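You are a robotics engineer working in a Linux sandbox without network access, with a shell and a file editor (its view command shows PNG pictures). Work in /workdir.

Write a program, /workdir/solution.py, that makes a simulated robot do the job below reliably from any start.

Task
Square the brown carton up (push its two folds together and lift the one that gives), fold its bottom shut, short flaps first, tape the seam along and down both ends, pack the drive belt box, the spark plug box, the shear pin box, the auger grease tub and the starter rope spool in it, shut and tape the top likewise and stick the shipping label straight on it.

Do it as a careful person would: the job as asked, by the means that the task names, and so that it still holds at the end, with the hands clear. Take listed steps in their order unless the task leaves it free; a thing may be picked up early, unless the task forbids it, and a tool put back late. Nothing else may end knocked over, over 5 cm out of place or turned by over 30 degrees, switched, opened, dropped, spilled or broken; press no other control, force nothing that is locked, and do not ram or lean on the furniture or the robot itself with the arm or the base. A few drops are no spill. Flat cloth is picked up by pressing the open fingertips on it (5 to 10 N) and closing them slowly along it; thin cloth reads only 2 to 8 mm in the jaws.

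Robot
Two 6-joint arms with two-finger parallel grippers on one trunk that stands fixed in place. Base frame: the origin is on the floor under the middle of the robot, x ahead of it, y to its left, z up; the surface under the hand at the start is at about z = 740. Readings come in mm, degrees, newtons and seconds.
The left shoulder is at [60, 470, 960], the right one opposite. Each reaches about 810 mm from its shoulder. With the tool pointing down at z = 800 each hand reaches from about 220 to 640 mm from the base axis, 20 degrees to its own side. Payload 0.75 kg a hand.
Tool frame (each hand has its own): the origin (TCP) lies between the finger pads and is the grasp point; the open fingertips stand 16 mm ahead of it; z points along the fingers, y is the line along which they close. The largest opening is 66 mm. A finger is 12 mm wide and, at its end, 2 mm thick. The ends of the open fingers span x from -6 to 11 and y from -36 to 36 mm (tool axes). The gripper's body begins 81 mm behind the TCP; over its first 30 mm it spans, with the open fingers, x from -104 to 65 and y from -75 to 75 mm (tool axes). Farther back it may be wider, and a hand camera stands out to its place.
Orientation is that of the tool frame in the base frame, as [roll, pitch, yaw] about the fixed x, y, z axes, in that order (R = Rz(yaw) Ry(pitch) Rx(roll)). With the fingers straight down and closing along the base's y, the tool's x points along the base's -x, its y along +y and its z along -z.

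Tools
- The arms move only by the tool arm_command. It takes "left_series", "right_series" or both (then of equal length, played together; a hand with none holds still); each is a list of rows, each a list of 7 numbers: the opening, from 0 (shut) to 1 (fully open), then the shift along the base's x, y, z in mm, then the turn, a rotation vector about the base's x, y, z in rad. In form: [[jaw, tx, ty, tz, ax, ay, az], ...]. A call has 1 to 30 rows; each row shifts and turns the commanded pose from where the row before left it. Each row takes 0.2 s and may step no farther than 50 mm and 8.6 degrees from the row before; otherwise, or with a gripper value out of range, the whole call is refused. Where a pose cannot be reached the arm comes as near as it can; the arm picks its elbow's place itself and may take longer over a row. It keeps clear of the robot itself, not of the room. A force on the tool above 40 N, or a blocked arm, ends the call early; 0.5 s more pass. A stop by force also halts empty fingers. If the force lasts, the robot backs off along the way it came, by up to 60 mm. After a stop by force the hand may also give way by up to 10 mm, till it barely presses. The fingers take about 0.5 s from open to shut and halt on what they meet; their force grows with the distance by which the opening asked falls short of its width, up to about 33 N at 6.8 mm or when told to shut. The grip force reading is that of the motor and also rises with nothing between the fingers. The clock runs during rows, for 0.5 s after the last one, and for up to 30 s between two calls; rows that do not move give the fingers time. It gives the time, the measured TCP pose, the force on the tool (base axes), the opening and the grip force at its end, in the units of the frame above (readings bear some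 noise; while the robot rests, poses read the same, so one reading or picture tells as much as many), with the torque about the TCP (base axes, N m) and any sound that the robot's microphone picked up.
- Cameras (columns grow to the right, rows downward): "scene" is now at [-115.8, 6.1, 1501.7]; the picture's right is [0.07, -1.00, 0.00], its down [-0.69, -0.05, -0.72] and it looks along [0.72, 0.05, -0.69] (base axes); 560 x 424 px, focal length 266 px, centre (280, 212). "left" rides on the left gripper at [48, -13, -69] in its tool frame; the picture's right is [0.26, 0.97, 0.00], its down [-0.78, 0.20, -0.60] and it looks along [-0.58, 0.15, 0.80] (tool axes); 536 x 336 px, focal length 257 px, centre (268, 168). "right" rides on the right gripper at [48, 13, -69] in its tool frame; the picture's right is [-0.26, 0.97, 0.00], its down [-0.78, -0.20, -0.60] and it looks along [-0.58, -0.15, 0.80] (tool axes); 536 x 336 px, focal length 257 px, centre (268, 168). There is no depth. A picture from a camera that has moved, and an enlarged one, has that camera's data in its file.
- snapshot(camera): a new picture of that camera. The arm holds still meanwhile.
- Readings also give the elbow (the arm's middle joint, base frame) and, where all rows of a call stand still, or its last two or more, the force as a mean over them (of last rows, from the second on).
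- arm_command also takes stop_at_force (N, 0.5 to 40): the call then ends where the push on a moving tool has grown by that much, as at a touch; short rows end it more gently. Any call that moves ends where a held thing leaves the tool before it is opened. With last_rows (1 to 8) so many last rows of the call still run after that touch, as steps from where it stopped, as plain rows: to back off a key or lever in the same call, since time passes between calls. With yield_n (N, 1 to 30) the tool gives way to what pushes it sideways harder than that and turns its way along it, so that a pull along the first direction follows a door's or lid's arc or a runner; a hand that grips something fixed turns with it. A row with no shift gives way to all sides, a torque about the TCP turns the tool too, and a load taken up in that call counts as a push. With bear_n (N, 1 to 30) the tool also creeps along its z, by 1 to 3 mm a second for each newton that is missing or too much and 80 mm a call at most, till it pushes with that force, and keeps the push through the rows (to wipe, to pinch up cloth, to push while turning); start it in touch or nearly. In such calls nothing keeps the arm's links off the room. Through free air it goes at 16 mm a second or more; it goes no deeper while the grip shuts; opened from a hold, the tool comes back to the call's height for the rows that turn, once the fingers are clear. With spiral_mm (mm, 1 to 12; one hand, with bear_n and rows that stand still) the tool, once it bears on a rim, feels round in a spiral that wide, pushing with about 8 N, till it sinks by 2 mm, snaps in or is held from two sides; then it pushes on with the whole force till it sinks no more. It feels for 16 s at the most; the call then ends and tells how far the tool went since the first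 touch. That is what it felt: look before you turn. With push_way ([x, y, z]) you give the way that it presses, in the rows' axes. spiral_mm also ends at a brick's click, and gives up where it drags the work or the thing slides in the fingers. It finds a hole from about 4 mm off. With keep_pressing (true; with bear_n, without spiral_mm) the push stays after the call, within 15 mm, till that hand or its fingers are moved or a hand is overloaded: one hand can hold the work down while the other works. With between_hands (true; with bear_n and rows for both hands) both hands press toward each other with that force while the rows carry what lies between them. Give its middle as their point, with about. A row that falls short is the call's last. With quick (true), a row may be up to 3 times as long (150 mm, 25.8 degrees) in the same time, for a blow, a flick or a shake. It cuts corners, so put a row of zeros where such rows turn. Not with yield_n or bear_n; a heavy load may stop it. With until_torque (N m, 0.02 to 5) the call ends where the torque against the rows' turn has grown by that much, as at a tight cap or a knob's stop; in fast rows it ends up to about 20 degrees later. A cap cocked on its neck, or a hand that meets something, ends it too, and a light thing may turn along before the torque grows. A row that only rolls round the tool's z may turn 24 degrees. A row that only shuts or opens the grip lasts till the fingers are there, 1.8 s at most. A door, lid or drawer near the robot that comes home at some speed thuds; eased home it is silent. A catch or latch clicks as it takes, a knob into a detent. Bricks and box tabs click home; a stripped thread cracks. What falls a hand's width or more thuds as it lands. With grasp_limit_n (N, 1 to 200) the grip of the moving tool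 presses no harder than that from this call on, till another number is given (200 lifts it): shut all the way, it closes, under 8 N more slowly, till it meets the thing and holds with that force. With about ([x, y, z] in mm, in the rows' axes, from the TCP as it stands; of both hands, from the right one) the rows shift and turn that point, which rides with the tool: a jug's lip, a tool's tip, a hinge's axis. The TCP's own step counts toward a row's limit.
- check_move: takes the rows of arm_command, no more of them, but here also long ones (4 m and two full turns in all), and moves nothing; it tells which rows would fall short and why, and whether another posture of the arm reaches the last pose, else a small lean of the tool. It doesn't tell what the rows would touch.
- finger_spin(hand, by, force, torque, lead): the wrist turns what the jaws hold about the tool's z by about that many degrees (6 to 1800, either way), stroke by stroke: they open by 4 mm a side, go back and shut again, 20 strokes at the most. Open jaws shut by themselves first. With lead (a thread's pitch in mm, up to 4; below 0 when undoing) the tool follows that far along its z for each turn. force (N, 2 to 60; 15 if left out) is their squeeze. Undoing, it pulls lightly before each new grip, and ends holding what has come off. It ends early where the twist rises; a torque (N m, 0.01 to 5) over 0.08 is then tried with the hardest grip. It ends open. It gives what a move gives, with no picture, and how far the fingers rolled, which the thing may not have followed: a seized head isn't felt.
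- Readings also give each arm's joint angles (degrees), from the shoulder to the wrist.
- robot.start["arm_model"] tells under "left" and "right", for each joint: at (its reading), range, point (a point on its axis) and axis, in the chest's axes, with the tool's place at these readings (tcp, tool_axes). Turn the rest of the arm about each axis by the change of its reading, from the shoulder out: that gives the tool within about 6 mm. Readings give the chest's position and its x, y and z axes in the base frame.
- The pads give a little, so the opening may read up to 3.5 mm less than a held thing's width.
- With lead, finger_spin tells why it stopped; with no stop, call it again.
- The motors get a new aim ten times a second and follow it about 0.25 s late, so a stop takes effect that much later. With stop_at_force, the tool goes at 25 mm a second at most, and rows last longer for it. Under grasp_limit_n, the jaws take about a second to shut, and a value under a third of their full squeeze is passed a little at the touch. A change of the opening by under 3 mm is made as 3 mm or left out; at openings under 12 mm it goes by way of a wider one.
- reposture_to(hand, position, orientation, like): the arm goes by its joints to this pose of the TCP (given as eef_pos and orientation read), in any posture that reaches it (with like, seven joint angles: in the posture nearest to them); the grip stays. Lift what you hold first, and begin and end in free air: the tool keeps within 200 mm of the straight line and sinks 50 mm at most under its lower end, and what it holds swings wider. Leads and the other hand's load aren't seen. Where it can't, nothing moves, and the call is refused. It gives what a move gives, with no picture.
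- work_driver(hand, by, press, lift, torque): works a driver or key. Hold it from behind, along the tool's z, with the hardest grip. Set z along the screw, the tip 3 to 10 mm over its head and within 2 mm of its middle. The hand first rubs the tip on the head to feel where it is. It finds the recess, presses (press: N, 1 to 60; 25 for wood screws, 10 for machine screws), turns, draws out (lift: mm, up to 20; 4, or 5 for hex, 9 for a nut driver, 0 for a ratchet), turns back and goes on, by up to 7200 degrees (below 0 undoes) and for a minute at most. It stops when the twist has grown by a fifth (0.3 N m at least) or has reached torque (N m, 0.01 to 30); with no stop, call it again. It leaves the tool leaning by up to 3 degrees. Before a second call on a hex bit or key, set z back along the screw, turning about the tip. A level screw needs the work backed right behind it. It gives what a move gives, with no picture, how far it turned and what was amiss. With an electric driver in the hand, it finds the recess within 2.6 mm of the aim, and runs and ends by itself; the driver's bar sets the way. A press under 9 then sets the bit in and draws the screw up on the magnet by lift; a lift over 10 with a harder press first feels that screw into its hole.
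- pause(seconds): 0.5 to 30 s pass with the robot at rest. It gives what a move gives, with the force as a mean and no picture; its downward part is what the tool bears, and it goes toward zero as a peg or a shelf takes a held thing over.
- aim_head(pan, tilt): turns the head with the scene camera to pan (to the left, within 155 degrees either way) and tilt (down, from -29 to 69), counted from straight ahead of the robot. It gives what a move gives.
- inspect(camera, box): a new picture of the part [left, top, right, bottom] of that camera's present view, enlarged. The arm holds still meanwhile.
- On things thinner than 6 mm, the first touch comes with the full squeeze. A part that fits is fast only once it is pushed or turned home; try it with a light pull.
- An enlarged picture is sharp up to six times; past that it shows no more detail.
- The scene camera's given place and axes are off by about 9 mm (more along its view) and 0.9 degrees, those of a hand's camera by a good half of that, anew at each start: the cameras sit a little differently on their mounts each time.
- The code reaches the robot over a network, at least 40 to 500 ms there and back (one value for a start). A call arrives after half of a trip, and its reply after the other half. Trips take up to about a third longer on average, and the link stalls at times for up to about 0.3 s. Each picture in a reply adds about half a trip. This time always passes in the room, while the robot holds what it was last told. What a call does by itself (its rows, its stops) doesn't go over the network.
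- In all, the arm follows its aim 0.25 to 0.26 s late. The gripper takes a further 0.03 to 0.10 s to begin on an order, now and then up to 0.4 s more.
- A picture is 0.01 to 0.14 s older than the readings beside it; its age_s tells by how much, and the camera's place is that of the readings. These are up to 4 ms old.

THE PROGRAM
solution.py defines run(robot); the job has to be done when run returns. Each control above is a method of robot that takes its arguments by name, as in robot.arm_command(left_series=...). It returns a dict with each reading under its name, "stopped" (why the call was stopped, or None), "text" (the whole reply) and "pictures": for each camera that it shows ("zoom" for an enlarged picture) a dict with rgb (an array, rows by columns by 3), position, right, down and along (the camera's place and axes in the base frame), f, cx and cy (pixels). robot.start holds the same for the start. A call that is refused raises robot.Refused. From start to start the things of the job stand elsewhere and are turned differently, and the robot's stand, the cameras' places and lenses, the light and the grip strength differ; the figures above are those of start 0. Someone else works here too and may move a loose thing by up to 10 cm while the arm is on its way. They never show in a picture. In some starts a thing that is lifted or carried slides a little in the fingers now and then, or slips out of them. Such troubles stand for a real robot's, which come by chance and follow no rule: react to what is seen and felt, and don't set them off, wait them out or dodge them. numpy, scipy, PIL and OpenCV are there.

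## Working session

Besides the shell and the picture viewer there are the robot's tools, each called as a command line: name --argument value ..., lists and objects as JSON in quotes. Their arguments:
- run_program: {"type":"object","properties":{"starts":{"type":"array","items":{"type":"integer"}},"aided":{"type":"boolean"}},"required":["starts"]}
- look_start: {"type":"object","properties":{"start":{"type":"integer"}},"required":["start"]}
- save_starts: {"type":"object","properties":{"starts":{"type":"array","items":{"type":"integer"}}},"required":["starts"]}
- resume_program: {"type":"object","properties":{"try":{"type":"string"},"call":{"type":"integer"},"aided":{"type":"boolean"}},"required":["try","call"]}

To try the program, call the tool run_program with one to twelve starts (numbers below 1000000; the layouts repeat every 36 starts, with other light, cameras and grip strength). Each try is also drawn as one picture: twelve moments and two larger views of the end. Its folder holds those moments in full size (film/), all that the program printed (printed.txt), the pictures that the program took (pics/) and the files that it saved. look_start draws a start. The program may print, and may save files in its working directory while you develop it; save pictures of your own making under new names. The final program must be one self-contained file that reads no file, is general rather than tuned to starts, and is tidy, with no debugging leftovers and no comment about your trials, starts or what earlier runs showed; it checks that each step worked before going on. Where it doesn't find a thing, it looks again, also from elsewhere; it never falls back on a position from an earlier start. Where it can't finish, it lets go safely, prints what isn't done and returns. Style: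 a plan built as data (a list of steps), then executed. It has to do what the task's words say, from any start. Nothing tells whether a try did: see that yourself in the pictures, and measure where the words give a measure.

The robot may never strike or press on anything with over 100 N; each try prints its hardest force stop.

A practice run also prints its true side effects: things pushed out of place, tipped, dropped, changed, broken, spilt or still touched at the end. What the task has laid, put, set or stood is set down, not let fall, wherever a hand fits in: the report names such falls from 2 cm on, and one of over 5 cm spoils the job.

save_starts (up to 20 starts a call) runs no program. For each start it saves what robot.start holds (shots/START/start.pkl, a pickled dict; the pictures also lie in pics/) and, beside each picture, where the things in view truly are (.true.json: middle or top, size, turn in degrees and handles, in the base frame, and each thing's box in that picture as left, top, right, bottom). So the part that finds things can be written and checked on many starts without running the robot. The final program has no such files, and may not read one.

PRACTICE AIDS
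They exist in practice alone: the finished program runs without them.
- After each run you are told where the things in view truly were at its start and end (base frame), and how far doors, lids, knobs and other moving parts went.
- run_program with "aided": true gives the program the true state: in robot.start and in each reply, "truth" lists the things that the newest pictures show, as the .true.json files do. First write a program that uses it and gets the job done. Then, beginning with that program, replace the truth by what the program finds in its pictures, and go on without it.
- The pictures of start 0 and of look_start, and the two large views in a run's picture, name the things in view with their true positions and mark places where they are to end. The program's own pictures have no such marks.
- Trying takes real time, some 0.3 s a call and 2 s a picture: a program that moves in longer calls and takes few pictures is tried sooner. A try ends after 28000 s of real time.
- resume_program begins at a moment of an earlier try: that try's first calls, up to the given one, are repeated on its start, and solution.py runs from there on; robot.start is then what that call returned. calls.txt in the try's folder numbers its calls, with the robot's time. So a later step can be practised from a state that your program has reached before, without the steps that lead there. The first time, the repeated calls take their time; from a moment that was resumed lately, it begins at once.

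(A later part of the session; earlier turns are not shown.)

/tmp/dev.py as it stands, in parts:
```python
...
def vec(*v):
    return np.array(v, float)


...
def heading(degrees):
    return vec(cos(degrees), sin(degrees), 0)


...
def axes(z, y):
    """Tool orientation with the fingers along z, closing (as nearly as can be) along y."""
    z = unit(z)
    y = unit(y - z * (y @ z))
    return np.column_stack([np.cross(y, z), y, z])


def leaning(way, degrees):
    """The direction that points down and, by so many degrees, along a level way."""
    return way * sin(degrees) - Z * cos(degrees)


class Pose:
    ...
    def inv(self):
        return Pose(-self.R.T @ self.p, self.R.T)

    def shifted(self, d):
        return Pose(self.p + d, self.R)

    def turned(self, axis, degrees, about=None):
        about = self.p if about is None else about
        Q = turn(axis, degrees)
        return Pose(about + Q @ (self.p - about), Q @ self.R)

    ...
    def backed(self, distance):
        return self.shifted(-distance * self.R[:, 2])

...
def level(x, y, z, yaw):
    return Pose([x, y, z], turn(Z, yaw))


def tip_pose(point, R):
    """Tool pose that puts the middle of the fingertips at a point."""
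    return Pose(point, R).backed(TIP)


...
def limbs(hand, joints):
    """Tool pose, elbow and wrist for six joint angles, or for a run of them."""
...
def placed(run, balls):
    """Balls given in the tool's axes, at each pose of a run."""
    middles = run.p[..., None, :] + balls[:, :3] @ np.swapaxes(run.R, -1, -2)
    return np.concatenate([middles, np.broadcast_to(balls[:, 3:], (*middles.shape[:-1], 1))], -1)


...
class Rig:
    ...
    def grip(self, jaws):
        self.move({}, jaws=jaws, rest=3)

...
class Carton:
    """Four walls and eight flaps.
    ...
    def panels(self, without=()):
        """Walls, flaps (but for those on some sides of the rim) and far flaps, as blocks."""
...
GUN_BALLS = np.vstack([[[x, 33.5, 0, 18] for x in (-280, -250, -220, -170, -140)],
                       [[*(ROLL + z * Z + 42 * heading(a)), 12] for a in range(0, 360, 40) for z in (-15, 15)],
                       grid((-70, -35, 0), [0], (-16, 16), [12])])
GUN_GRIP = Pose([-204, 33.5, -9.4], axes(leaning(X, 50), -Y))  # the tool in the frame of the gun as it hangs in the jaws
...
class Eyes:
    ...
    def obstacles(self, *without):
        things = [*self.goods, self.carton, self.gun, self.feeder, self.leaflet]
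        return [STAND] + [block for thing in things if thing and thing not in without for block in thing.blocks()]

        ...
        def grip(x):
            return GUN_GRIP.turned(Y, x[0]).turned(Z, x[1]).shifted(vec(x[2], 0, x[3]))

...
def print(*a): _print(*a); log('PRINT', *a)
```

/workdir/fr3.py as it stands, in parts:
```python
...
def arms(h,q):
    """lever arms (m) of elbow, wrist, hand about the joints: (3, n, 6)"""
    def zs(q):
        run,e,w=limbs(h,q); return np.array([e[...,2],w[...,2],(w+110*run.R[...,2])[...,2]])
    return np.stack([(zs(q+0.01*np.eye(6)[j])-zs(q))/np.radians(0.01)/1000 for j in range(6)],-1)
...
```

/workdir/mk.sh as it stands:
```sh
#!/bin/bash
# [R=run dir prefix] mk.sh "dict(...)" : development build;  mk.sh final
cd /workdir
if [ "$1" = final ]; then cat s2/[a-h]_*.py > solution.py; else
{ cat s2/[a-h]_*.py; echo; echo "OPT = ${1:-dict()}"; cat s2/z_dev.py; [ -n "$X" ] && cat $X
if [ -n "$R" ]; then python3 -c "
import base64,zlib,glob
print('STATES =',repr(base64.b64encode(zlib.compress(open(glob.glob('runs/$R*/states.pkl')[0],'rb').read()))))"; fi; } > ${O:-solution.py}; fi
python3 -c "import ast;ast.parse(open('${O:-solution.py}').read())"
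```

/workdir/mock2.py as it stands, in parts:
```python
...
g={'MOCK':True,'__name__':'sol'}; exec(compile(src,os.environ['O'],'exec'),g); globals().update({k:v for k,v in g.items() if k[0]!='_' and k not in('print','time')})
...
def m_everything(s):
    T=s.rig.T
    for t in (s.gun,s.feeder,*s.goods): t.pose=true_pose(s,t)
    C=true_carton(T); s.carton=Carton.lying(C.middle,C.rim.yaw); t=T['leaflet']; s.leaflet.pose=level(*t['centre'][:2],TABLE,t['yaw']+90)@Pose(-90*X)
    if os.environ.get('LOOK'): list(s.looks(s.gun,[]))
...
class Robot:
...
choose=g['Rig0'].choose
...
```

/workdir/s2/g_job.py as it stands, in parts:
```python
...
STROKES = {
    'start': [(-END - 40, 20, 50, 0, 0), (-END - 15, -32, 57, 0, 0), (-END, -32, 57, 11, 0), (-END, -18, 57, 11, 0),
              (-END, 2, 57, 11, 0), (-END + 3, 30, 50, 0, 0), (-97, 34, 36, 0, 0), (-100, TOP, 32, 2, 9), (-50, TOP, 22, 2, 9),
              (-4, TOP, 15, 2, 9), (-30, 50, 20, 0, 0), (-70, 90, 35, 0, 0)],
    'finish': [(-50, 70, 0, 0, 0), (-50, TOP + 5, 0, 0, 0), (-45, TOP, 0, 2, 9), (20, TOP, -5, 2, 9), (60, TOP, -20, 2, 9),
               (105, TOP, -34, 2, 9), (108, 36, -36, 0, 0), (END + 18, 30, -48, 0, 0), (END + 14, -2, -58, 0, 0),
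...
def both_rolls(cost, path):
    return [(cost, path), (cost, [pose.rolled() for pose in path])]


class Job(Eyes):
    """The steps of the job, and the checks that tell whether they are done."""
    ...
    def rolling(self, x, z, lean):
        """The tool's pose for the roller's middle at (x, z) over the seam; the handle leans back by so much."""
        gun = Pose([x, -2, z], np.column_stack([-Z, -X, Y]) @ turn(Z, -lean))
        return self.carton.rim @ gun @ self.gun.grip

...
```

```bash
cd /workdir; cat s2/b_rig.py; cat s2/f_find.py
```

```text
# ---------------------------------------------------------------- moving the arms

# In degrees: what each joint gives for a newton metre on the tool, and how it sags and sticks under the arm's own weight.
COMPLIANCE = vec(0.3, 0.25, 0.22, 0.5, 0.3, 2.0)
SAG = vec(0, 0.11, 0.05, 0.3, 0.25, 0)
FRICTION, FRICTION_GROWTH = vec(0.19, 0.43, 0.22, 0.15, 0.22, 0.17), vec(0, 0.06, 0.05, 0.1, 0, 0)
HOME = vec(5, -15, 110, 0, 80, 0)
NO_FORCE = np.zeros(3)

Way = namedtuple('Way', 'score margin path postures')


def softness(hand, q, force, load):
    """Degrees that each joint is told to go beyond its place: to push with a force, against its sag and against its friction."""
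    run, elbow, wrist = limbs(hand, q + 0.01 * np.eye(7, 6))
    work = np.array([run.p @ (force + load * Z), 8 * elbow[:, 2] + 17.5 * wrist[:, 2] + 5.5 * run.p[:, 2], load * run.p[:, 2]])
    push, own, carried = np.degrees(work[:, :6] - work[:, 6:]) / 10
    return COMPLIANCE * push, SAG * own, FRICTION + FRICTION_GROWTH * np.abs(own + carried)


def joint_track(hand, postures):
    """Postures a row apart that go by the joints through the given ones."""
    track = [postures[0]]
    for a, b in zip(postures, postures[1:]):
        run = forward(hand, np.linspace(a, b, 9))
        shift, spin = np.max([run[i].gap(run[i + 1]) for i in range(8)], axis=0) * 8
        track += list(np.linspace(a, b, 2 + int(max(shift / 40, spin / 7.5, np.abs(b - a).max() / 10)))[1:])
    return np.array(track)


def nearly_straight(bend):
    """A posture in free air with the wrist bent a little one way or the other."""
    return vec(5, -15, 125, 0, 20 * np.sign(bend), 0)


def spare(room):
    """The least room along a track beyond what is wanted, which is little at its ends and 25 mm on the way."""
    ramp = 2.0 * np.arange(len(room)) - 4
    return (room - np.minimum(25, np.minimum(room[0] + ramp, room[-1] + ramp[::-1]))).min()


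class Arm:
    """What is known of one arm and its hand."""

    def __init__(self):
        self.offset = np.zeros(6)  # true joint angles less the readings
        self.mount = np.zeros(6)  # true place of the hand camera against the given one
        self.aim = None  # the posture that it was last sent to, while it presses on something
        self.lag, self.strain = np.zeros(6), np.zeros(6)
        self.opening = OPENING
        self.load, self.held = 0.0, np.zeros((0, 4))  # the weight of what it holds, and balls around that in the tool's axes

    def unload(self):
        self.load, self.held = 0.0, np.zeros((0, 4))


class Rig:
    """The two arms. Goals are true poses; joint offsets, friction and softness are made up for in the rows."""

    def __init__(self, robot):
        self.robot = robot
        self.reply = dict(robot.start)
        self.arms = {h: Arm() for h in HANDS}
        self.sounds = ''

    def call(self, name, **arguments):
        try:
            reply = getattr(self.robot, name)(**arguments)
        except self.robot.Refused as refusal:
            raise Stuck(f'{name} was refused: {refusal}') from None
        self.reply.update(reply)
        self.sounds += str(reply.get('heard') or '')
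        return reply

    def read_joints(self, hand):
        """The motors' angles, refined by the finer reading of the tool's pose."""
        q = np.delete(self.reply[hand + '_joint angles'], 2)
        R = Rotation.from_euler('xyz', self.reply[hand + '_orientation'], degrees=True).as_matrix()
        finer = wrap(inverse(hand, Pose(self.reply[hand + '_eef_pos'], R), np.sign(q[4]) or 1) - q)
        return q + finer if np.abs(finer).max() < 1 else q

    def joints(self, hand):
        return self.read_joints(hand) + self.arms[hand].offset

    def pose(self, hand):
        return forward(hand, self.joints(hand))

    def tip(self, hand):
        return self.pose(hand) @ (TIP * Z)

    def width(self, hand):
        return self.reply[hand + '_width']

    def aim(self, hand):
        return self.joints(hand) if self.arms[hand].aim is None else self.arms[hand].aim

    def goal(self, hand):
        """Where the hand is, or is meant to be while it presses."""
        return forward(hand, self.aim(hand))

    def commands(self, hand, track, push):
        """Poses to command along a track of true postures, building up a push (N) over the first rows."""
        arm = self.arms[hand]
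        out = []
        for i, q in enumerate(track):
            give, sag, friction = softness(hand, q, push, arm.load)
            if i:
                change = (give - arm.strain) / max(1, min(4, len(track)) - i)
                arm.strain = arm.strain + change
                arm.lag = np.clip(arm.lag + 12 * (q - track[i - 1] + change), -friction, friction)
            out.append(q + sag + arm.strain + arm.lag)
        run = forward(hand, np.array(out) - arm.offset)
        return [run[i] for i in range(len(out))]

    def drive(self, tracks, push):
        """Plays tracks of postures together; a stop or a row that falls short raises Stuck."""
        runs = subdivide({h: self.commands(h, t, push.get(h, NO_FORCE)) for h, t in tracks.items()}, 49, 8.5)
        rows = {h + '_series': np.c_[np.full(len(run.p) - 1, self.arms[h].opening / OPENING), np.diff(run.p, axis=0),
                                     rotvec(run.R[1:] @ run.R[:-1].transpose(0, 2, 1))].tolist() for h, run in runs.items()}
        for h, track in tracks.items():
            self.arms[h].aim = track[-1] if h in push else None
        for i in range(0, len(next(iter(rows.values()))), 30):
            reply = self.call('arm_command', **{name: series[i:i + 30] for name, series in rows.items()})
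            if reply['stopped'] or 'out of reach' in reply['text']:
                for h in tracks:
                    self.arms[h].aim, self.arms[h].lag, self.arms[h].strain = None, np.zeros(6), np.zeros(6)
                raise Stuck(f'a move ended early: {reply["stopped"] or "out of reach"}')

    def move(self, paths, step=25.0, push=None, jaws=None, rest=0):
        """Moves hands along straight lines through waypoints; push gives the force of each hand that is in touch."""
        paths, push, jaws = {h: p if isinstance(p, list) else [p] for h, p in paths.items()}, push or {}, jaws or {}
        for h in (*push, *jaws):
            paths.setdefault(h, [self.goal(h)])
        tracks = {}
        for h, run in subdivide({h: [self.goal(h)] + p for h, p in paths.items()}, step, min(6.5, step / 2)).items():
            track = follow(h, run, np.sign(self.aim(h)[4]))
            track += 360 * np.round((self.aim(h) - track[0]) / 360)
            if slack(track) < min(-5, slack(track[0]) - 1):
                raise Stuck(f'the {h} hand cannot reach {np.round(run.p[-1])}')
            tracks[h] = np.vstack([track] + [track[-1]] * rest)
        for h, opening in jaws.items():
            self.arms[h].opening = opening
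        self.drive(tracks, push)

    def press(self, push, rest=3):
        self.move({}, push=push, rest=rest)

    def bear_down(self, hand, force):
        """Presses a hand on what it touches until it reads about so many newtons."""
        push = 0
        for _ in range(2):
            push += 0.7 * (force - self.reply[hand + '_contact_force'][2])
            self.press({hand: -push * Z})

    def wait(self, seconds):
        self.call('pause', seconds=seconds)

    def grip(self, jaws):
        self.move({}, jaws=jaws, rest=3)

    def limit_grip(self, hand, force):
        self.call('arm_command', grasp_limit_n=force, **{hand + '_series': [[self.arms[hand].opening / OPENING, *[0] * 6]] * 4})

    def settle(self, goals, within=2.0):
        """Corrects free hands until they are within some millimetres of their goals."""
        for _ in range(3):
            off = {h: g for h, g in goals.items() if max(self.pose(h).gap(g)) > within}
            if off:
                self.move(off)

    def balls(self, hand, track, opening=None):
        """Balls around the fingers with what they hold, and around the rest of the arm."""
        arm = self.arms[hand]
        fingers, body = arm_balls(hand, track, arm.opening if opening is None else opening)
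        return np.concatenate([fingers, placed(forward(hand, np.atleast_2d(track)), arm.held)], 1), body

    def room(self, hand, track, blocks):
        """For each posture of a track, the room to the blocks and to the other arm where it is now."""
        balls = np.concatenate(self.balls(hand, track), 1)
        others = np.concatenate(self.balls(OTHER[hand], self.joints(OTHER[hand])), 1)
        return np.min([clearance(balls, blocks), clearance(balls[:, :-LINK_BALLS], [SHOULDERS[hand]]), between(balls, others)], axis=0)

    def apart(self, tracks, openings):
        """For each step of two tracks, the room between the arms."""
        steps = np.arange(max(map(len, tracks.values())))
        return between(*(np.concatenate(self.balls(h, t.take(steps, 0, mode='clip'), openings.get(h)), 1) for h, t in tracks.items()))

    def route(self, hand, q, blocks):
        """A track through free air to a posture, over whatever is in the way; None if there is none."""
        def raised(posture, degrees):
            return posture - degrees * np.eye(6)[1]

        def drawn_in(posture, lift):
            return np.r_[raised(HOME, lift)[:3], posture[3:]]

        now, best = self.joints(hand), (-np.inf, None)
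        lifts = [(8, 0), (0, 8), (8, 8), (18, 0), (0, 18), (18, 18), (30, 30)]
        detours = [[]] + [[raised(now, a), raised(q, b)] for a, b in lifts]
        detours += [[raised(now, a), drawn_in(now, a), drawn_in(q, a), raised(q, a)] for a in (0, 12, 25)]
        for detour in detours:
            track = joint_track(hand, [now, *detour, q])
            room = self.room(hand, track, [BENCH, *blocks])
            if room.min() >= min(5, room[0] - 5, room[-1] - 5) and spare(room) > best[0]:
                best = spare(room), track
            if best[0] >= 0:
                break
        return best[1]

    def travel(self, postures, blocks, openings=None):
        """Takes hands to postures by their joints: together where that is safe, else one after the other."""
        openings = {h: (openings or {}).get(h, self.arms[h].opening) for h in postures}
        postures = {h: q for h, q in postures.items() if np.abs(self.joints(h) - q).max() > 2.5 or openings[h] != self.arms[h].opening}
        for hand in postures:
            self.arms[hand].opening = openings[hand]
        if len(postures) == 2 and all(self.joints(h)[4] * q[4] > 0 for h, q in postures.items()):
            tracks = {h: self.route(h, q, blocks) for h, q in postures.items()}
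            if all(track is not None for track in tracks.values()) and spare(self.apart(tracks, {}) - 15) >= 0:
                return self.drive(tracks, {})
        for hand, q in postures.items():
            if self.joints(hand)[4] * q[4] < 0:
                self.go(hand, nearly_straight(-q[4]), blocks)
                self.reposture(hand, nearly_straight(q[4]))
            self.go(hand, q, blocks)

    def go(self, hand, q, blocks):
        track = self.route(hand, q, blocks)
        if track is None:
            raise Stuck(f'the {hand} hand has no free way')
        self.drive({hand: track}, {})

    def reposture(self, hand, q):
        """Swings the wrist through its straight position, which rows cannot do."""
        arm, now = self.arms[hand], self.joints(hand)
        pose = forward(hand, q - arm.offset)
        self.call('reposture_to', hand=hand, position=pose.p.tolist(), like=np.insert(q - arm.offset, 2, 0).tolist(),
                  orientation=Rotation.from_matrix(pose.R).as_euler('xyz', degrees=True).tolist())
        arm.aim, arm.lag, arm.strain = None, FRICTION * np.sign(q - now), np.zeros(6)

    def ways(self, hand, options, blocks, touched, opening, enough, breadth=0):
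        """The best ways for a hand to follow one of some paths, given as (cost, waypoints); a low score is good.

        The margin is the least of the joints' slack and the room left. The fingers may meet the bench and the touched blocks.
        """
        found = []
        for cost, path in sorted(options, key=lambda option: option[0]):
            if found and cost - enough > min(way.score for way in found) + breadth:
                break
            corners = Pose([p.p for p in path], [p.R for p in path])
            for bend in (1, -1):
                postures = inverse(hand, corners, bend)
                if slack(postures) < -2:
                    continue
                track = follow(hand, subdivide({hand: path}, 30, 12)[hand], bend)
                read = track - self.arms[hand].offset
                margin = min(enough, slack(read) - 1, slack(track) + 2, (bend * read[:, 4]).min() - 12)
                if margin > 0:
                    fingers, body = self.balls(hand, track, opening)
                    margin = min(margin, clearance(fingers, blocks).min(), clearance(body, [BENCH, *blocks, *touched]).min(),
                                 clearance(body[:, :-LINK_BALLS], [SHOULDERS[hand]]).min())
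                if margin > 0:
                    found.append(Way(cost + 0.005 * np.abs(track[0] - HOME).sum() + (bend < 0) - margin, margin, path, postures))
        return sorted(found, key=lambda way: way.score)

    def choose(self, variants, blocks, touched, openings, enough=12.0):
        """Among variants, each {hand: options}, the best {hand: way} in which the arms keep clear of each other."""
        found = []
        for variant in variants:
            ways = []
            for hand, options in variant.items():
                ways.append(self.ways(hand, options, blocks, touched, openings[hand], enough, 8 * (len(variant) - 1)) if all(ways) else [])
            found += [(sum(way.score for way in together), dict(zip(variant, together))) for together in itertools.product(*ways)]
        best = np.inf, None
        for score, choice in sorted(found, key=lambda pair: pair[0]):
            if score - enough >= best[0]:
                break
            tracks = {hand: way.postures for hand, way in choice.items()}
            gap = min(enough, self.apart(tracks, openings).min() - 3) if len(tracks) == 2 else enough
            if gap > 0 and score - gap < best[0]:
                best = score - gap, choice
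        if best[1] is None:
            raise Stuck('the hands cannot get there')
        return best[1]


SURE, LIKELY, GLIMPSED = 0.55, 0.3, 0.07  # how much of a thing a view shows
LOOKOUTS = grid((270, 540), (400, 130, -130, -400), [TABLE])
TAPE_SPOTS = {'start': [grid(range(-102, -30, 4), (-8, 8), [3])],
              'finish': [grid(range(-102, 103, 4), (-8, 8), [3]), grid([HALF[0]], (-8, 8), range(-34, -9, 3))]}


class Eyes:
    """What is known of the things on the bench, and the looks that renew it."""

    def __init__(self, robot):
        self.rig = Rig(robot)
        self.cameras = Cameras(self.rig)
        self.goods = [Good(*good) for good in GOODS]
        self.gun, self.feeder, self.leaflet = Gun(), Feeder(), Leaflet()
        self.carton = None
        self.doubted = None  # the pose of a thing that a look from close by did not bear out

    def obstacles(self, *without):
        things = [*self.goods, self.carton, self.gun, self.feeder, self.leaflet]
        return [STAND] + [block for thing in things if thing and thing not in without for block in thing.blocks()]

    def park(self, *hands):
        self.rig.travel(dict.fromkeys(sorted(hands or HANDS, key=lambda h: -self.rig.pose(h).p[2]), HOME), self.obstacles())

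    def find_everything(self):
        likeness = Likeness(self.cameras.whole(), Leaflet.parts)
        leaflet = likeness.fit(max((level(x, y, TABLE, 0) for x, y in grid(range(480, 840, 20), range(-400, 401, 50))), key=likeness.total))
        self.leaflet.pose = leaflet.pose if leaflet.share > LIKELY else None
        self.find_carton()
        self.find_things()

    # -------------------------------------------- the rigid things

    def looks(self, thing, views):
        """Views in which to seek a thing: those at hand, of where it was, of the whole bench, and from the hands."""
        yield views
        if thing.pose:
            yield [self.close_look(thing, thing.pose)]
        yield self.cameras.overview()
        for spot in LOOKOUTS:
            yield self.look_from_above(spot)

    def close_look(self, thing, pose):
        return self.cameras.zoom(pose @ thing.middle, thing.radius)

    def look_from_above(self, spot):
        """The view of a spot from a free hand, if one can get there."""
        def options(hand):
            outward = azimuth(spot - SHOULDER[hand])
            return [(0.3 * lean + 0.05 * abs(roll), [Pose(spot, R) @ Pose(vec(50, 0, -290))])
                    for lean in (0, 15, 30) for roll in range(-135, 136, 45)
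                    for R in [axes(leaning(heading(outward), lean), heading(outward + 90 + roll))]]

        free = [hand for hand, arm in self.rig.arms.items() if not len(arm.held)]
        try:
            choice = self.rig.choose([{hand: options(hand)} for hand in free], self.obstacles(), [], dict.fromkeys(free, OPENING), 30)
        except Stuck:
            return []
        (hand, way), = choice.items()
        self.rig.travel({hand: way.postures[0]}, self.obstacles(), {hand: OPENING})
        view = self.cameras.from_hand(hand)
        self.park(hand)
        return [view]

    def sight(self, thing, view):
        """Where a view shows a thing best: on the bench, in the carton, or on the carton while that is flat."""
        flat = self.carton.is_flat
        blocks = self.obstacles(thing, *self.goods, flat and self.carton)[1:]
        if self.gun.grip:
            blocks += self.gun.blocks_at(self.rig.pose('right') @ self.gun.grip.inv())
        sighting = search(view, thing.parts, thing.z, thing.yaws, self.cameras.bench, blocks)
        if flat and sighting.pose and self.carton.blocks()[0].distance(vec(*sighting.pose.p[:2], TABLE + 5)) < -4:
            return search(view, thing.parts, thing.z + FLAT_TOP - TABLE, thing.yaws, self.cameras.bench, blocks)
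        return sighting

    def find(self, thing, views=()):
        best = NOTHING
        for more in self.looks(thing, views):
            seen = best_of(self.sight(thing, view) for view in more)
            closer = self.sight(thing, self.close_look(thing, seen.pose)) if GLIMPSED < seen.share <= SURE else NOTHING
            best = best_of([best, seen, closer])
            if best.share > SURE or best.share > LIKELY and self.carton.holds(best.pose.p):
                break
        if best.share < LIKELY:
            raise Stuck(f'the {thing.name} is not to be seen')
        thing.pose, thing.packed = best.pose, self.carton.holds(best.pose.p)

    def find_things(self):
        views = self.cameras.overview()
        for thing in (self.gun, self.feeder, *self.goods):
            if not (thing.packed or thing.grip):
                self.find(thing, views)

    def shows_in_carton(self, good):
        view = self.cameras.zoom(good.pose.p, 110)
        return Likeness(view, good.parts, view.hidden(good.pose.p, self.carton.blocks())).fit(good.pose).share > GLIMPSED

    def check_place(self, thing, hand):
        """Makes sure that a thing is still where a hand is about to work on it, and gives its small shift, if any.

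        Glare or the arm can spoil this look; so it does not count for a place at which a free look has since found the thing.
        """
        was, doubted, self.doubted = thing.pose, self.doubted, None
        if doubted and max(doubted.gap(was)) < 3:
            return Pose(0 * Z)
        if thing is self.carton:
            likeness = self.look_at_carton(thing)
            seen, within = Sighting(1, likeness.place(likeness.place(thing, False), True).pose), vec(8, 4)
        else:
            view = self.cameras.from_hand(hand) if thing in self.goods else self.close_look(thing, was)
            seen, within = Likeness(view, thing.parts).fit(was, len(thing.yaws) > 1), vec(15, 10)
        if seen.share < LIKELY or any(was.gap(seen.pose) > within):
            self.doubted = was
            raise Stuck(f'the {thing.name} seems to have been moved')
        if thing is not self.carton and any(was.gap(seen.pose) > vec(6, 4)):
            thing.pose = seen.pose
        return thing.pose @ was.inv()

    def find_gun_in_hand(self):
        """Finds how the gun has swung and slid in the jaws."""
        tool, gun = self.rig.pose('right'), self.gun
        view = self.cameras.zoom(tool @ gun.grip.inv() @ vec(-80, 30, 0), 130)
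        likeness, scale = Likeness(view, gun.head), view.f / length(tool.p - view.place.p)

        def grip(x):
            return GUN_GRIP.turned(Y, x[0]).turned(Z, x[1]).shifted(vec(x[2], 0, x[3]))

        def score(x):
            return likeness.total(tool @ grip(x).inv()) / scale ** 2 - vec(0, 40, 2, 2) @ np.square(x)

        found = grip(climb(score, max((vec(swing, 0, 0, 0) for swing in range(-51, 31, 3)), key=score), vec(2, 1, 3, 3), 3)[1])
        if likeness.share(tool @ found.inv()) < SURE:
            raise Stuck('the tape gun is not to be seen in the hand')
        gun.grip, self.rig.arms['right'].held = found, placed(found.inv(), GUN_BALLS)

    # -------------------------------------------- the carton, its tape and its label

    def look_at_carton(self, carton):
        return CartonLikeness(self.cameras.zoom(carton.middle, 190), self.leaflet.blocks())

    def fit_carton(self, guesses):
        """Fits the best of some guesses in a close view, and again if it lies off that view's middle."""
        likeness = self.look_at_carton(guesses[0])
        best = max(map(likeness.fit, guesses), key=lambda sighting: likeness.total(sighting.pose))
        if length(best.pose.middle - guesses[0].middle) > 35:
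            return self.look_at_carton(best.pose).fit(best.pose)
        return best

    def postures(self):
        """The ways in which the carton may lie or stand, from what has been done to it."""
        if self.carton is None:
            return [Carton.lying(0 * Z, 0)]
        if max(*self.carton.flaps, *self.carton.far_flaps) > 30:
            return [self.carton]
        lying = [Carton.lying(0 * Z, self.carton.rim.yaw, shear) for shear in (2, 35, 80)]
        return [*lying, Carton(level(0, 0, ON_FLAPS, self.carton.rim.yaw), 88, [0] * 4, [0] * 4)]

    def guess_carton(self):
        """The likeliest places and postures of the carton, from the brown that the scene camera shows on the bench."""
        view = self.cameras.whole()
        likeness = CartonLikeness(view, self.leaflet.blocks())
        spots = CHART[::10, ::10][MID_BENCH[::10, ::10]]
        pixel = view.pixels(spots[sample(blur(likeness.brown, 20), view.pixels(spots)[None]).argmax()])
        guesses = []
        for posture, swing in itertools.product(self.postures(), range(0, 180, 45)):
            shift = on_level(view.place, view.rays(pixel), posture.middle[2]) - posture.middle
            guesses.append(likeness.place(posture.changed(vec(*shift[:2], swing, 0, 0, 0, 0, 0)), False))
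        guesses = sorted(guesses, key=lambda guess: -likeness.area(guess.panels()))[:2]
        return [guess.changed(swing * np.eye(8)[2]) for guess in guesses for swing in (0, 180)]

    def find_carton(self):
        best = self.fit_carton([self.carton]) if self.carton else NOTHING
        if best.share < 0.5:
            best = best_of([best, self.fit_carton(self.guess_carton())])
        if best.share < LIKELY:
            raise Stuck('the carton is not to be seen')
        self.carton = best.pose.facing_left() if best.pose.stands else best.pose

    def tape_lies(self, part):
        """Whether the tape covers the seam, and the near end wall, as far as a part of the taping should have brought it."""
        view = self.cameras.zoom(self.carton.rim.p, 130)
        orange = np.float32(view.shows('orange'))
        return all(sample(orange, view.pixels(self.carton.rim @ spots)[None]).mean() > 0.92 for spots in TAPE_SPOTS[part])

    def label_waits(self, hand):
        return Likeness(self.cameras.from_hand(hand), [(LABEL, 'white')]).share(self.feeder.pose) > 0.05

    def find_label_in_hand(self):
        """Finds how the label, which hangs straight down, has turned and slid in the jaws."""
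        tool = self.rig.pose('right')
        hanging = tool @ self.feeder.grip.inv()
        label = Likeness(self.cameras.zoom(hanging.p, 90), [(LABEL, 'pale')]).fit(hanging)
        if label.share > SURE:
            self.feeder.grip = label.pose.inv() @ tool

    def find_label(self):
        """The label's pose in the frame of the carton's rim; None if it is not on the top."""
        rim = self.carton.rim
        view, top = self.cameras.zoom(rim.p, 130), Block(rim, (150, 110, 60))
        label = search(view, [(LABEL, 'white')], rim.p[2] + BOARD, range(0, 180, 15), top, self.leaflet.blocks())
        return rim.inv() @ label.pose if label.share > SURE else None
```

```bash
cd /workdir; cat scan_start.py; cat s2/z_dev.py; grep -n "finish taping its" -A14 runs/095_start115/log.txt | cut -c1-260 | head -80
```

```text
import os; os.environ['OMP_NUM_THREADS']='1'
from mock2 import *
os.chdir('/tmp'); g['Rig0'].choose=choose
def torque(h,q,load):
    run,el,wr=limbs(h,q+0.01*np.eye(7,6)); w=8*el[:,2]+17.5*wr[:,2]+(5.5+load)*run.p[:,2]; return -np.degrees(w[1]-w[6])/10
jobs=[]
os.chdir('/workdir')
for k in range(36):
    r=Robot(k); j=Job(r); j.rig.T={t['name']:t for t in r.T}; m_everything(j)
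    for x in j.goods: x.pose=None
    j.gun.pose=None; jobs.append(j)
os.chdir('/tmp')
if sys.argv[1]=='list':
    for k,j in enumerate(jobs): print(k,I([*j.feeder.pose.p[:2],j.feeder.pose.yaw]),'|',I([*j.leaflet.pose.p[:2],j.leaflet.pose.yaw]))
    sys.exit()
S=[(-END - 30, 25, 50, 0, 0), (-END - 14, -35, 57, 0, 0), (-END, -35, 57, 11, 0), (-END, -20, 57, 11, 0),
              (-END, 5, 57, 11, 0), (-END + 3, 30, 50, 0, 0), *STROKES['start'][6:]]
def ev(j,place,z,droop):
    c=j.carton=Carton(level(*place[:2],z,place[2]),90,[88,53,88,53],[0 if z>900 else 90]*4); rim=c.rim; rig=j.rig
    j.gun.grip=GUN_GRIP.turned(Y,50-droop).shifted(vec(-2,0,0)); rig.arms['right'].held=placed(j.gun.grip.inv(),GUN_BALLS)
    holds = [(0.2 * abs(lean - 30), [rim @ tip_pose(vec(45, 0, z), axes(leaning(-X, lean), Y)) for z in (85, 3)]) for lean in (30, 20, 40)]
    rolls = [(0.5 * abs(more), [j.rolling(x, z, lean + more) for x, z, lean, *_ in S]) for more in (0, -4, 4, -8, 8)]
    try: ch=rig.choose([{'left': [o for h in holds for o in both_rolls(*h)], 'right': rolls}], j.obstacles(c), c.panels(without=range(4)), {'left':66,'right':0}, 10)
    except Stuck: return -1,-1,0,0
    more=[m for m,(c_,p) in zip((0,-4,4,-8,8),rolls) if p is ch['right'].path][0]
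    return ch['left'].margin,ch['right'].margin,max(torque('right',q,4.5) for q in ch['right'].postures),more
if __name__=='__main__':
  ks=eval(sys.argv[1])
  print(np.degrees(np.arcsin(GUN_GRIP.turned(Y,-5).R[0,2])))
  for place in eval(sys.argv[2]):
    print(place,' | '.join(' '.join('%d/%d/%.1f/%d'%ev(jobs[k],place,z,55) for k in ks) for z in (916,844)),flush=True)


# ================================================================ development harness
import pickle, time, base64, zlib, traceback
np.set_printoptions(precision=1, suppress=True, linewidth=220)
def log(*a):
    with open('log.txt', 'a') as f: _print(*a, file=f)
def I(v): return ' '.join('%d' % round(x) for x in v)
def freeze(o):
    if isinstance(o, Sighting): o = tuple(o)
    if isinstance(o, (list, tuple)): return type(o)(freeze(v) for v in o)
    if isinstance(o, dict): return {k: freeze(v) for k, v in o.items()}
    if isinstance(o, View): return {'__class': 'View', **freeze({k: o.__dict__[k] for k in ('f', 'middle', 'place', 'given', 'wood')})}
    if hasattr(o, '__dict__') and type(o).__name__ in globals(): return {'__class': type(o).__name__, **freeze(o.__dict__)}
    return o
def thaw(o):
    if isinstance(o, (list, tuple)): return type(o)(thaw(v) for v in o)
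    if isinstance(o, dict):
        d = {k: thaw(v) for k, v in o.items() if k != '__class'}
        if '__class' not in o: return d
        x = object.__new__(globals()[o['__class']]); x.__dict__.update(d); return x
    return o
SIDE_NAMES = ('left', 'front', 'right', 'back')
def true_carton(V, old=None):
    """V: name -> truth entry"""
    V = {k[13:]: t for k, t in V.items() if k.startswith('brown carton')}
    t = V['left wall']['now'] if 'left wall' in V else V['right wall']['now'] if 'right wall' in V else 180 - V['back wall']['now'] if 'back wall' in V else None
    if t is None: return None
    C = Carton(Pose(0 * Z), t, [np.nan] * 4, [np.nan] * 4); a, b = [], []
    for s, n in enumerate(SIDE_NAMES):
        k = '' if n == 'front' else n + ' wall'
        if k in V: a.append(C.wall(s) @ (-WALL / 2 * Z)); b.append(V[k]['centre'])
        for far, e in ((False, 'bottom'), (True, 'top')):
            f = V.get(f'{n} {e} flap')
            if f:
                (C.far_flaps if far else C.flaps)[s] = f['now']; F = C.flap(s, f['now'], far)
                a += [F.p, F @ (38 * Z), F @ (50 * X), F @ (-50 * X)]; b += [f['pivot'], f['centre'], vec(*f['pivot']) + 50 * unit(f['axis']), vec(*f['pivot']) - 50 * unit(f['axis'])]
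    if len(a) < 4: return None
    a, b = np.array(a), np.array(b, float)
    R = Rotation.align_vectors(b - b.mean(0), a - a.mean(0))[0].as_matrix(); C.rim = Pose(b.mean(0) - R @ a.mean(0), R)
    if R[2, 2] < -0.8: C = C.from_other_end()
    if C.stands: C = C.facing_left()
    return C
def true_gun(g, s0=None):
    c, h = vec(*g['centre']), vec(*g['handles'][0])
    if s0 is None:
        R = turn(Z, g['yaw']); return Pose(c + R @ vec(141.5, -50.5, 0), R)
    d = unit(c - h); w = unit(np.cross(d, s0)); t = np.cross(w, d)
    R = np.column_stack([d, t, w]) @ turn(Z, -np.degrees(np.arctan2(17.4, 93)))
    return Pose(c + R @ vec(141.5, -50.5, 0), R)
def show_carton(C):
    if C is None: return 'none'
    return f"{I(C.rim.p if C.stands else C.middle)} m{C.rim.yaw:.0f} t{C.shear:.0f} up{C.rim.R[2,2]:.2f} fl {C.flaps.round()} far {C.far_flaps.round()}"
class DevRig(Rig):
    def __init__(s, robot):
        Rig0.__init__(s, robot); s.n = OPT.get('call0', 0); s.T = {}; s.hist = []; s.shown = None; s.now = {}; s.tag = ''
    def call(s, name, **kw):
        r = Rig0.call(s, name, **kw); s.n += 1
        s.now = {t['name']: t for t in r.get('truth', [])}; s.T.update(s.now)
        s.hist.append((s.n, name, s.tag, {k: v for k, v in r.items() if k not in ('pictures', 'arm_model', 'text')}))
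        if r.get('stopped') or 'out of reach' in r['text']: log('   !!', r['text'].split('\n')[0][:250], r.get('stopped'))
        return r
    def drive(s, tracks, push):
        heard = len(s.sounds)
        try: Rig0.drive(s, tracks, push)
        finally:
            o = f"  #{s.n}"
            for h, t in tracks.items():
                m = s.tip(h); o += f" |{h[0]} {I(m)} e {I(m - forward(h, t[-1]) @ (TIP * Z))} F {I(s.reply[h + '_contact_force'])} w{s.width(h):.0f}"
            if 'MOCK' not in globals() and s.now:
                try: w = show_carton(true_carton(s.now))
                except Exception: w = '?'
                if w != s.shown: o += ' || ' + w
                s.shown = w
            log(o, s.sounds[heard:] * ('MOCK' not in globals()))
Rig0, Rig = Rig, DevRig
class DevCameras(Cameras):
    taken = []
    def zoom(s, *a):
        v = Cameras0.zoom(s, *a); s.keep('scene', v); return v
    def whole(s):
        v = Cameras0.whole(s); s.keep('whole', v); return v
    def from_hand(s, h):
        v = Cameras0.from_hand(s, h); s.keep(h, v); return v
    def keep(s, cam, v):
        if 'MOCK' not in globals():
            s.taken.append(dict(cam=cam, n=s.rig.n, f=v.f, middle=v.middle, wood=v.wood, place=(v.place.p, v.place.R), given=(v.given.p, v.given.R), png=cv2.imencode('.png', v.rgb, [cv2.IMWRITE_PNG_COMPRESSION, 1])[1], truth=s.rig.now))
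Cameras0, Cameras = Cameras, DevCameras
def beliefs(job): return freeze({k: v for k, v in job.__dict__.items() if k not in ('rig', 'cameras')})
DEPTH = [0]
def record(name, report=None):
    method = getattr(Job, name)
    def wrapper(s, *a):
        t0 = time.process_time(); DEPTH[0] += 1; result = 'STUCK'
        args = [('good', s.goods.index(x)) if isinstance(x, Good) else len(x) if isinstance(x, list) else ('thing', type(x).__name__) if isinstance(x, (Carton, Thing)) else x for x in a]
        rec = dict(kind=name, args=args, tag=s.rig.tag, before=beliefs(s), arms=freeze(s.rig.arms), reply={k: v for k, v in s.rig.reply.items() if k not in ('pictures', 'arm_model', 'text', 'truth')})
        try:
            result = method(s, *a); return result
        finally:
            DEPTH[0] -= 1
            try:
                if report: log(f'   {name} #{s.rig.n} {time.process_time() - t0:.1f}s', 'STUCK' * (isinstance(result, str)), report(s, result, rec, *a))
            except Exception: log('   report failed', name, traceback.format_exc()[-200:])
            if not DEPTH[0] and 'MOCK' not in globals():
                rec.update(views=list(s.cameras.taken), after=beliefs(s), T=dict(s.rig.T), result=freeze(result), scene_error=s.cameras.scene_error, wood=s.cameras.wood); s.cameras.taken.clear()
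                with open('looks.pkl', 'ab') as f: pickle.dump(rec, f)
    wrapper.__name__ = name
    setattr(Job, name, wrapper); PLAN[:] = [p._replace(do=wrapper) if p.do is method else p for p in PLAN]
def true_pose(s, thing):
    t = s.rig.T.get({'tape gun': 'red tape gun', 'label': 'shipping label'}.get(thing.name, thing.name))
    return t and (true_gun(t) if thing is s.gun else level(*t['centre'], t['yaw'] + 90 * (thing is s.feeder)))
def show_thing(s, thing):
    P, T = thing.pose, true_pose(s, thing)
    return f"{thing.name} {P and I([*P.p, P.yaw])}" + (f" err {I([*(P.p - T.p), wrap(P.yaw - T.yaw, 180) * (len(thing.yaws) > 1)])}" if P and T else '')
SHARES = []
def noting(cls, name):
    method = getattr(cls, name)
    def wrapper(s, *a):
        r = method(s, *a); SHARES.append(r.share if isinstance(r, Sighting) else r); return r
    setattr(cls, name, wrapper)
noting(Eyes, 'sight'); noting(Eyes, 'fit_carton')
def shares():
    o = 'q ' + ' '.join('%.2f' % q for q in SHARES); SHARES.clear(); return o
def report_carton(s, result, rec):
    T = true_carton(s.rig.now); E = thaw(rec['before']['carton'])
    return f"{shares()} {show_carton(s.carton).split(' far')[0]} | expected {show_carton(E).split(' far')[0]}" + (f" | true {show_carton(T).split(' far')[0]}" if T else '')
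def report_grip(s, result, rec):
    g = s.gun.grip; o = f"{g.p} droop {np.degrees(np.arcsin(g.R[0, 2])):.0f}"
    if 'red tape gun' in s.rig.now:
        P = s.rig.pose('right'); T = true_gun(s.rig.now['red tape gun'], -P.R[:, 1]); o += f" roller err {I((P @ g.inv()).p - T.p)}"
    return o
def install():
    record('calibrate', lambda s, *a: f"{[a.offset for a in s.rig.arms.values()]} {s.cameras.scene_error} bench {I(s.cameras.bench.corners().min(0)[:2])} {I(s.cameras.bench.corners().max(0)[:2])} wood {[np.round(100 * w) for w in s.cameras.wood.values()]}")
    record('find_everything', lambda s, *a: f"leaflet {s.leaflet.pose and I([*s.leaflet.pose.p, s.leaflet.pose.yaw])} true {s.rig.T.get('leaflet', {}).get('centre')}")
    record('find_things')
    record('find', lambda s, result, rec, thing, *a: f"{shares()} {show_thing(s, thing)} {'PACKED' * bool(getattr(thing, 'packed', 0))}")
    record('find_carton', report_carton)
    record('check_place', lambda s, result, rec, thing, hand: f"{type(thing).__name__} {'' if thing is s.carton else show_thing(s, thing)} {'' if isinstance(result, str) or result.gap(Pose(0 * Z))[1] < 1e-3 else 'SHIFTED'}")
    record('find_gun_in_hand', report_grip)
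    record('shows_in_carton', lambda s, result, rec, thing: f'{result} {show_thing(s, thing)}')
    record('find_label_in_hand', lambda s, result, *a: f'{s.feeder.grip and s.feeder.grip.p} skew {s.feeder.grip and azimuth(s.feeder.grip.R[:, 2])}')
    record('tape_lies', lambda s, result, *a: result)
    record('label_waits', lambda s, result, *a: result)
    record('find_label', lambda s, result, *a: f"{result and I([*result.p, result.yaw])} true {s.rig.now.get('shipping label')}")
def run(robot):
    if not DEPTH[1:]: install(); DEPTH.append(1)
    job = Job(robot); first = 0; states = {}; t0 = time.time()
    if 'STATES' in globals():
        S = pickle.loads(zlib.decompress(base64.b64decode(STATES))); t = min(S, key=lambda t: abs(t - robot.start['clock']))
        first, job.rig.n, b, arms, (job.cameras.scene_error, job.cameras.wood, bench), job.rig.T, scene = S[t]; job.cameras.bench = thaw(bench); job.__dict__.update(thaw(b)); job.rig.arms = thaw(arms); log('resumed', t, robot.start['clock'])
        first = [p.title for p in PLAN].index(first[0], max(0, first[1] - 4)); states = {k: v for k, v in S.items() if k < t}
        job.cameras.scene = thaw(scene); job.cameras.scene.rgb = np.zeros((424, 560, 3), np.uint8)
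    try:
        for i, step in list(enumerate(PLAN))[first:]:
            if step.title == OPT.get('until'):
                if 'experiment' in globals(): experiment(job)
                break
            job.rig.tag = step.title; log(f"== {i} {step.title} #{job.rig.n} t{job.rig.reply['clock']:.0f} real {time.time() - t0:.0f}")
            states[job.rig.reply['clock']] = ((step.title, i), job.rig.n, beliefs(job), freeze(job.rig.arms), (job.cameras.scene_error, job.cameras.wood, freeze(job.cameras.bench)), dict(job.rig.T), freeze(job.cameras.scene))
            if not carry_out(job, step): print('NOT DONE', step.title); attempt('let go', job.let_go); break
        else: print('ALL DONE')
    except Exception:
        e = traceback.format_exc(); log(e); print('CRASH in', job.rig.tag, e[-300:])
    finally:
        pickle.dump(states, open('states.pkl', 'wb')); pickle.dump(job.rig.hist, open('hist.pkl', 'wb')); log(f"end #{job.rig.n} t{job.rig.reply['clock']:.0f} real {time.time() - t0:.0f}")
_print = print
def print(*a): _print(*a); log('PRINT', *a)
305:== 14 slide the carton into reach to finish taping its bottom #293 t508 real 900
306-  #294 |l 342 264 900 e 0 3 -1 F 0 -1 3 w66 || 344 104 917 m127 t87 up1.00 fl [90. 90. nan 90.] far [-0. nan nan -0.] 
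307-  #295 |l 341 261 903 e -1 0 2 F 0 1 -4 w66 
308-   check_place #296 0.3s  Carton  
309-  #297 |l 338 231 851 e 0 -1 0 F 2 0 2 w66 
310-  #298 |l 335 27 850 e 0 2 -2 F -2 5 2 w66 || 388 -70 917 m147 t87 up1.00 fl [90. 90. nan 90.] far [-0. nan nan -0.] 
311-  #299 |l 318 76 901 e 2 -1 0 F 3 -3 -3 w66 
312-  #300 |l 356 442 1027 e -1 -2 2 F 0 0 -3 w66 || 387 -70 917 m147 t87 up1.00 fl [nan 90. 90. nan] far [nan  1.  0. nan] 
313-   find_carton #301 0.7s  q 0.62 386 -72 916 m146 t88 up1.00 fl [90. 90. 90. 90.] | expected 392 -62 916 m155 t89 up1.00 fl [90. 90. 90. 90.] | true 387 -70 917 m147 t87 up1.00 fl [nan 90. 90. nan]
314:PRINT Trouble as I slide the carton into reach to finish taping its bottom: the hands cannot get there.
315-   find_carton #302 0.6s  q 0.62 386 -72 916 m146 t88 up1.00 fl [90. 90. 90. 90.] | expected 386 -72 916 m146 t88 up1.00 fl [90. 90. 90. 90.] | true 387 -70 917 m147 t87 up1.00 fl [nan 90. 90. nan]
316-  #303 |r 405 -537 990 e 4 -1 1 F -5 1 -6 w22 || 387 -70 917 m147 t87 up1.00 fl [nan 90. 90. nan] far [nan nan nan nan] 
317-  #304 |r 332 -534 818 e 1 3 0 F 1 1 2 w22 || 387 -70 917 m147 t87 up1.00 fl [nan 90. 90. nan] far [nan  1.  0. nan] 
318-  #305 |r 319 -538 753 e -1 -1 0 F 1 0 2 w22 || 387 -70 917 m147 t87 up1.00 fl [nan nan nan nan] far [nan  1.  0. nan] 
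319-  #306 |r 319 -537 752 e 0 0 -1 F 2 -1 3 w50 
320-  #307 |r 320 -536 861 e 0 1 -2 F 0 0 -4 w50 || 387 -70 917 m147 t87 up1.00 fl [nan 90. 90. nan] far [nan  1.  0. nan] 
321-  #308 |r 358 -445 1025 e 2 -1 1 F 1 0 -3 w50 
322-   find #309 0.2s  q 0.95 tape gun 519 -572 769 0 err -6 -7 0 -1 
323-   find #312 0.4s  q -0.46 -1.00 0.93 tape gun 519 -572 769 0 err -6 -7 0 -1 
324-   find #312 0.3s  q 0.57 -1.00 1.01 label 513 -365 815 17 err -4 -3 0 -1 
325-   find #312 0.1s  q 0.95 -1.00 -1.00 drive belt box 576 429 753 -3 err 0 -2 0 0 
326-   find #312 0.0s  q 0.84 -1.00 -1.00 spark plug box 305 547 752 18 err 2 0 0 0 
327-   find #312 0.0s  q 0.87 -1.00 -1.00 shear pin box 429 429 754 3 err 1 -1 0 2 
328-   find #312 0.0s  q 0.57 -1.00 -1.00 auger grease tub 423 543 758 0 err -2 -3 0 0 
--
619:== 30 slide the carton into reach to finish taping its top #596 t1105 real 1961
620-  #597 |l 336 263 849 e -3 0 0 F 1 0 2 w66 || 345 105 843 m128 t91 up1.00 fl [90. 90. nan 90.] far [nan 90. nan 90.] 
621-   check_place #598 0.2s  Carton  
622-  #599 |l 335 233 798 e -1 -1 -1 F -3 1 2 w66 
623-  #600 |l 334 28 798 e 1 2 -1 F -2 5 3 w66 || 388 -70 843 m148 t91 up1.00 fl [90. 90. nan 90.] far [nan 90. nan 90.] 
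624-  #601 |l 315 75 851 e 1 -2 2 F 3 -2 -3 w66 
625-  #602 |l 357 445 1025 e 1 1 1 F 0 -1 -3 w66 || 388 -70 843 m148 t91 up1.00 fl [nan 90. 90. nan] far [nan nan nan nan] 
626-   find_carton #603 0.6s  q 0.67 385 -71 844 m147 t92 up1.00 fl [90. 90. 90. 90.] | expected 392 -62 844 m155 t90 up1.00 fl [90. 90. 90. 90.] | true 388 -70 843 m148 t91 up1.00 fl [nan 90. 90. nan]
627-== 31 tape the top to the other end #603 t1123 real 2000
628-   find_gun_in_hand #604 0.2s  [-206.6   33.5   -7.2] droop 56 roller err -4 -2 0
629-  #605 |l 439 -4 920 e 0 0 -2 F -6 4 0 w0 || 388 -69 843 m148 t91 up1.00 fl [nan 90. 90. 90.] far [nan 90. 90. 90.] 
630-   check_place #606 0.2s  Carton  
631-  #607 |l 439 -43 851 e -1 -1 3 F 1 -1 5 w0 || 388 -69 843 m148 t91 up1.00 fl [90. 90. 90. 90.] far [nan nan nan 90.] 
632-  #608 |l 438 -43 851 e 0 0 -1 F 1 -1 24 w0 
633-  #609 |l 438 -43 850 e -1 0 -1 F 1 -1 27 w0 
```

```bash
cd /workdir; cat > scan_fin.py <<'EOF'
import os; os.environ['OMP_NUM_THREADS']='1'
from mock2 import *
os.chdir('/tmp'); g['Rig0'].choose=choose
def torque(h,q,load):
    run,el,wr=limbs(h,q+0.01*np.eye(7,6)); w=8*el[:,2]+17.5*wr[:,2]+(5.5+load)*run.p[:,2]; return -np.degrees(w[1]-w[6])/10
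jobs=[]
os.chdir('/workdir')
for k in range(36):
    r=Robot(k); j=Job(r); j.rig.T={t['name']:t for t in r.T}; m_everything(j)
    for x in j.goods: x.pose=None
    j.gun.pose=None; jobs.append(j)
os.chdir('/tmp')
S=STROKES['finish']
def ev(j,place,z,droop):
    c=j.carton=Carton(level(*place[:2],z,place[2]),90,[90]*4,[0 if z>900 else 90]*4); rim=c.rim; rig=j.rig
    j.gun.grip=GUN_GRIP.turned(Y,50-droop).shifted(vec(-2,0,0)); rig.arms['right'].held=placed(j.gun.grip.inv(),GUN_BALLS)
    holds = [(0.1 * abs(lean - 50), [(rim @ tip_pose(vec(-30, -55, z), axes(leaning(heading(way), lean), heading(way + 90)))).backed(back)
                                             for z, back in ((45, 50), (20, 0), (4, 0))])
                     for lean in (50, 38, 62) for way in (145, 125, 105, 90)]
    rolls = [(0.5 * abs(more), [j.rolling(x, z, lean + more) for x, z, lean, *_ in S]) for more in (0, -4, 4, -8, 8)]
    try: ch=rig.choose([{'left': [o for h in holds for o in both_rolls(*h)], 'right': rolls}], j.obstacles(c), c.panels(without=range(4)), {'left':0,'right':0}, 10)
    except Stuck: return -1,-1,0,0
    more=[m for m,(c_,p) in zip((0,-4,4,-8,8),rolls) if p is ch['right'].path][0]
    return ch['left'].margin,ch['right'].margin,max(torque('right',q,4.5) for q in ch['right'].postures),more
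if __name__=='__main__':
  ks=eval(sys.argv[1])
  for place in eval(sys.argv[2]):
    print(place,' | '.join(' '.join('%d/%d/%.1f/%d'%ev(jobs[k],place,z,55) for k in ks) for z in (916,844)),flush=True)
EOF
python3 scan_fin.py "[2,7,10,13,20]" "[(392,-62,155),(387,-70,147),(386,-72,144),(384,-75,141),(380,-80,138),(387,-70,160)]"
```

```text
(392, -62, 155) 10/10/16.0/-4 10/10/16.0/-4 10/10/16.0/-4 10/10/16.0/-4 10/10/16.0/-4 | 10/10/15.9/0 10/10/15.9/0 10/10/15.9/0 10/10/15.9/0 10/10/15.9/0
(387, -70, 147) 10/10/17.3/0 10/10/17.3/0 10/10/17.3/0 10/10/17.3/0 10/10/17.3/0 | 10/10/17.4/0 10/10/17.4/0 10/10/17.4/0 10/10/17.4/0 10/10/17.4/0
(386, -72, 144) 10/10/17.3/8 10/10/17.3/8 10/10/17.3/8 10/10/17.3/8 10/10/17.3/8 | 10/10/17.9/0 10/10/17.9/0 10/10/17.9/0 10/10/17.9/0 10/10/17.9/0
(384, -75, 141) -1/-1/0.0/0 -1/-1/0.0/0 -1/-1/0.0/0 -1/-1/0.0/0 -1/-1/0.0/0 | 10/10/18.1/4 10/10/18.1/4 10/10/18.1/4 10/10/18.1/4 10/10/18.1/4
(380, -80, 138) -1/-1/0.0/0 -1/-1/0.0/0 -1/-1/0.0/0 -1/-1/0.0/0 -1/-1/0.0/0 | 10/7/18.2/8 10/7/18.2/8 10/7/18.2/8 10/7/18.2/8 10/7/18.2/8
(387, -70, 160) 10/10/14.9/-4 10/10/14.9/-4 10/10/14.9/-4 10/10/14.9/-4 10/10/14.9/-4 | 10/10/15.9/8 10/10/15.9/8 10/10/15.9/8 10/10/15.9/8 10/10/15.9/8
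```

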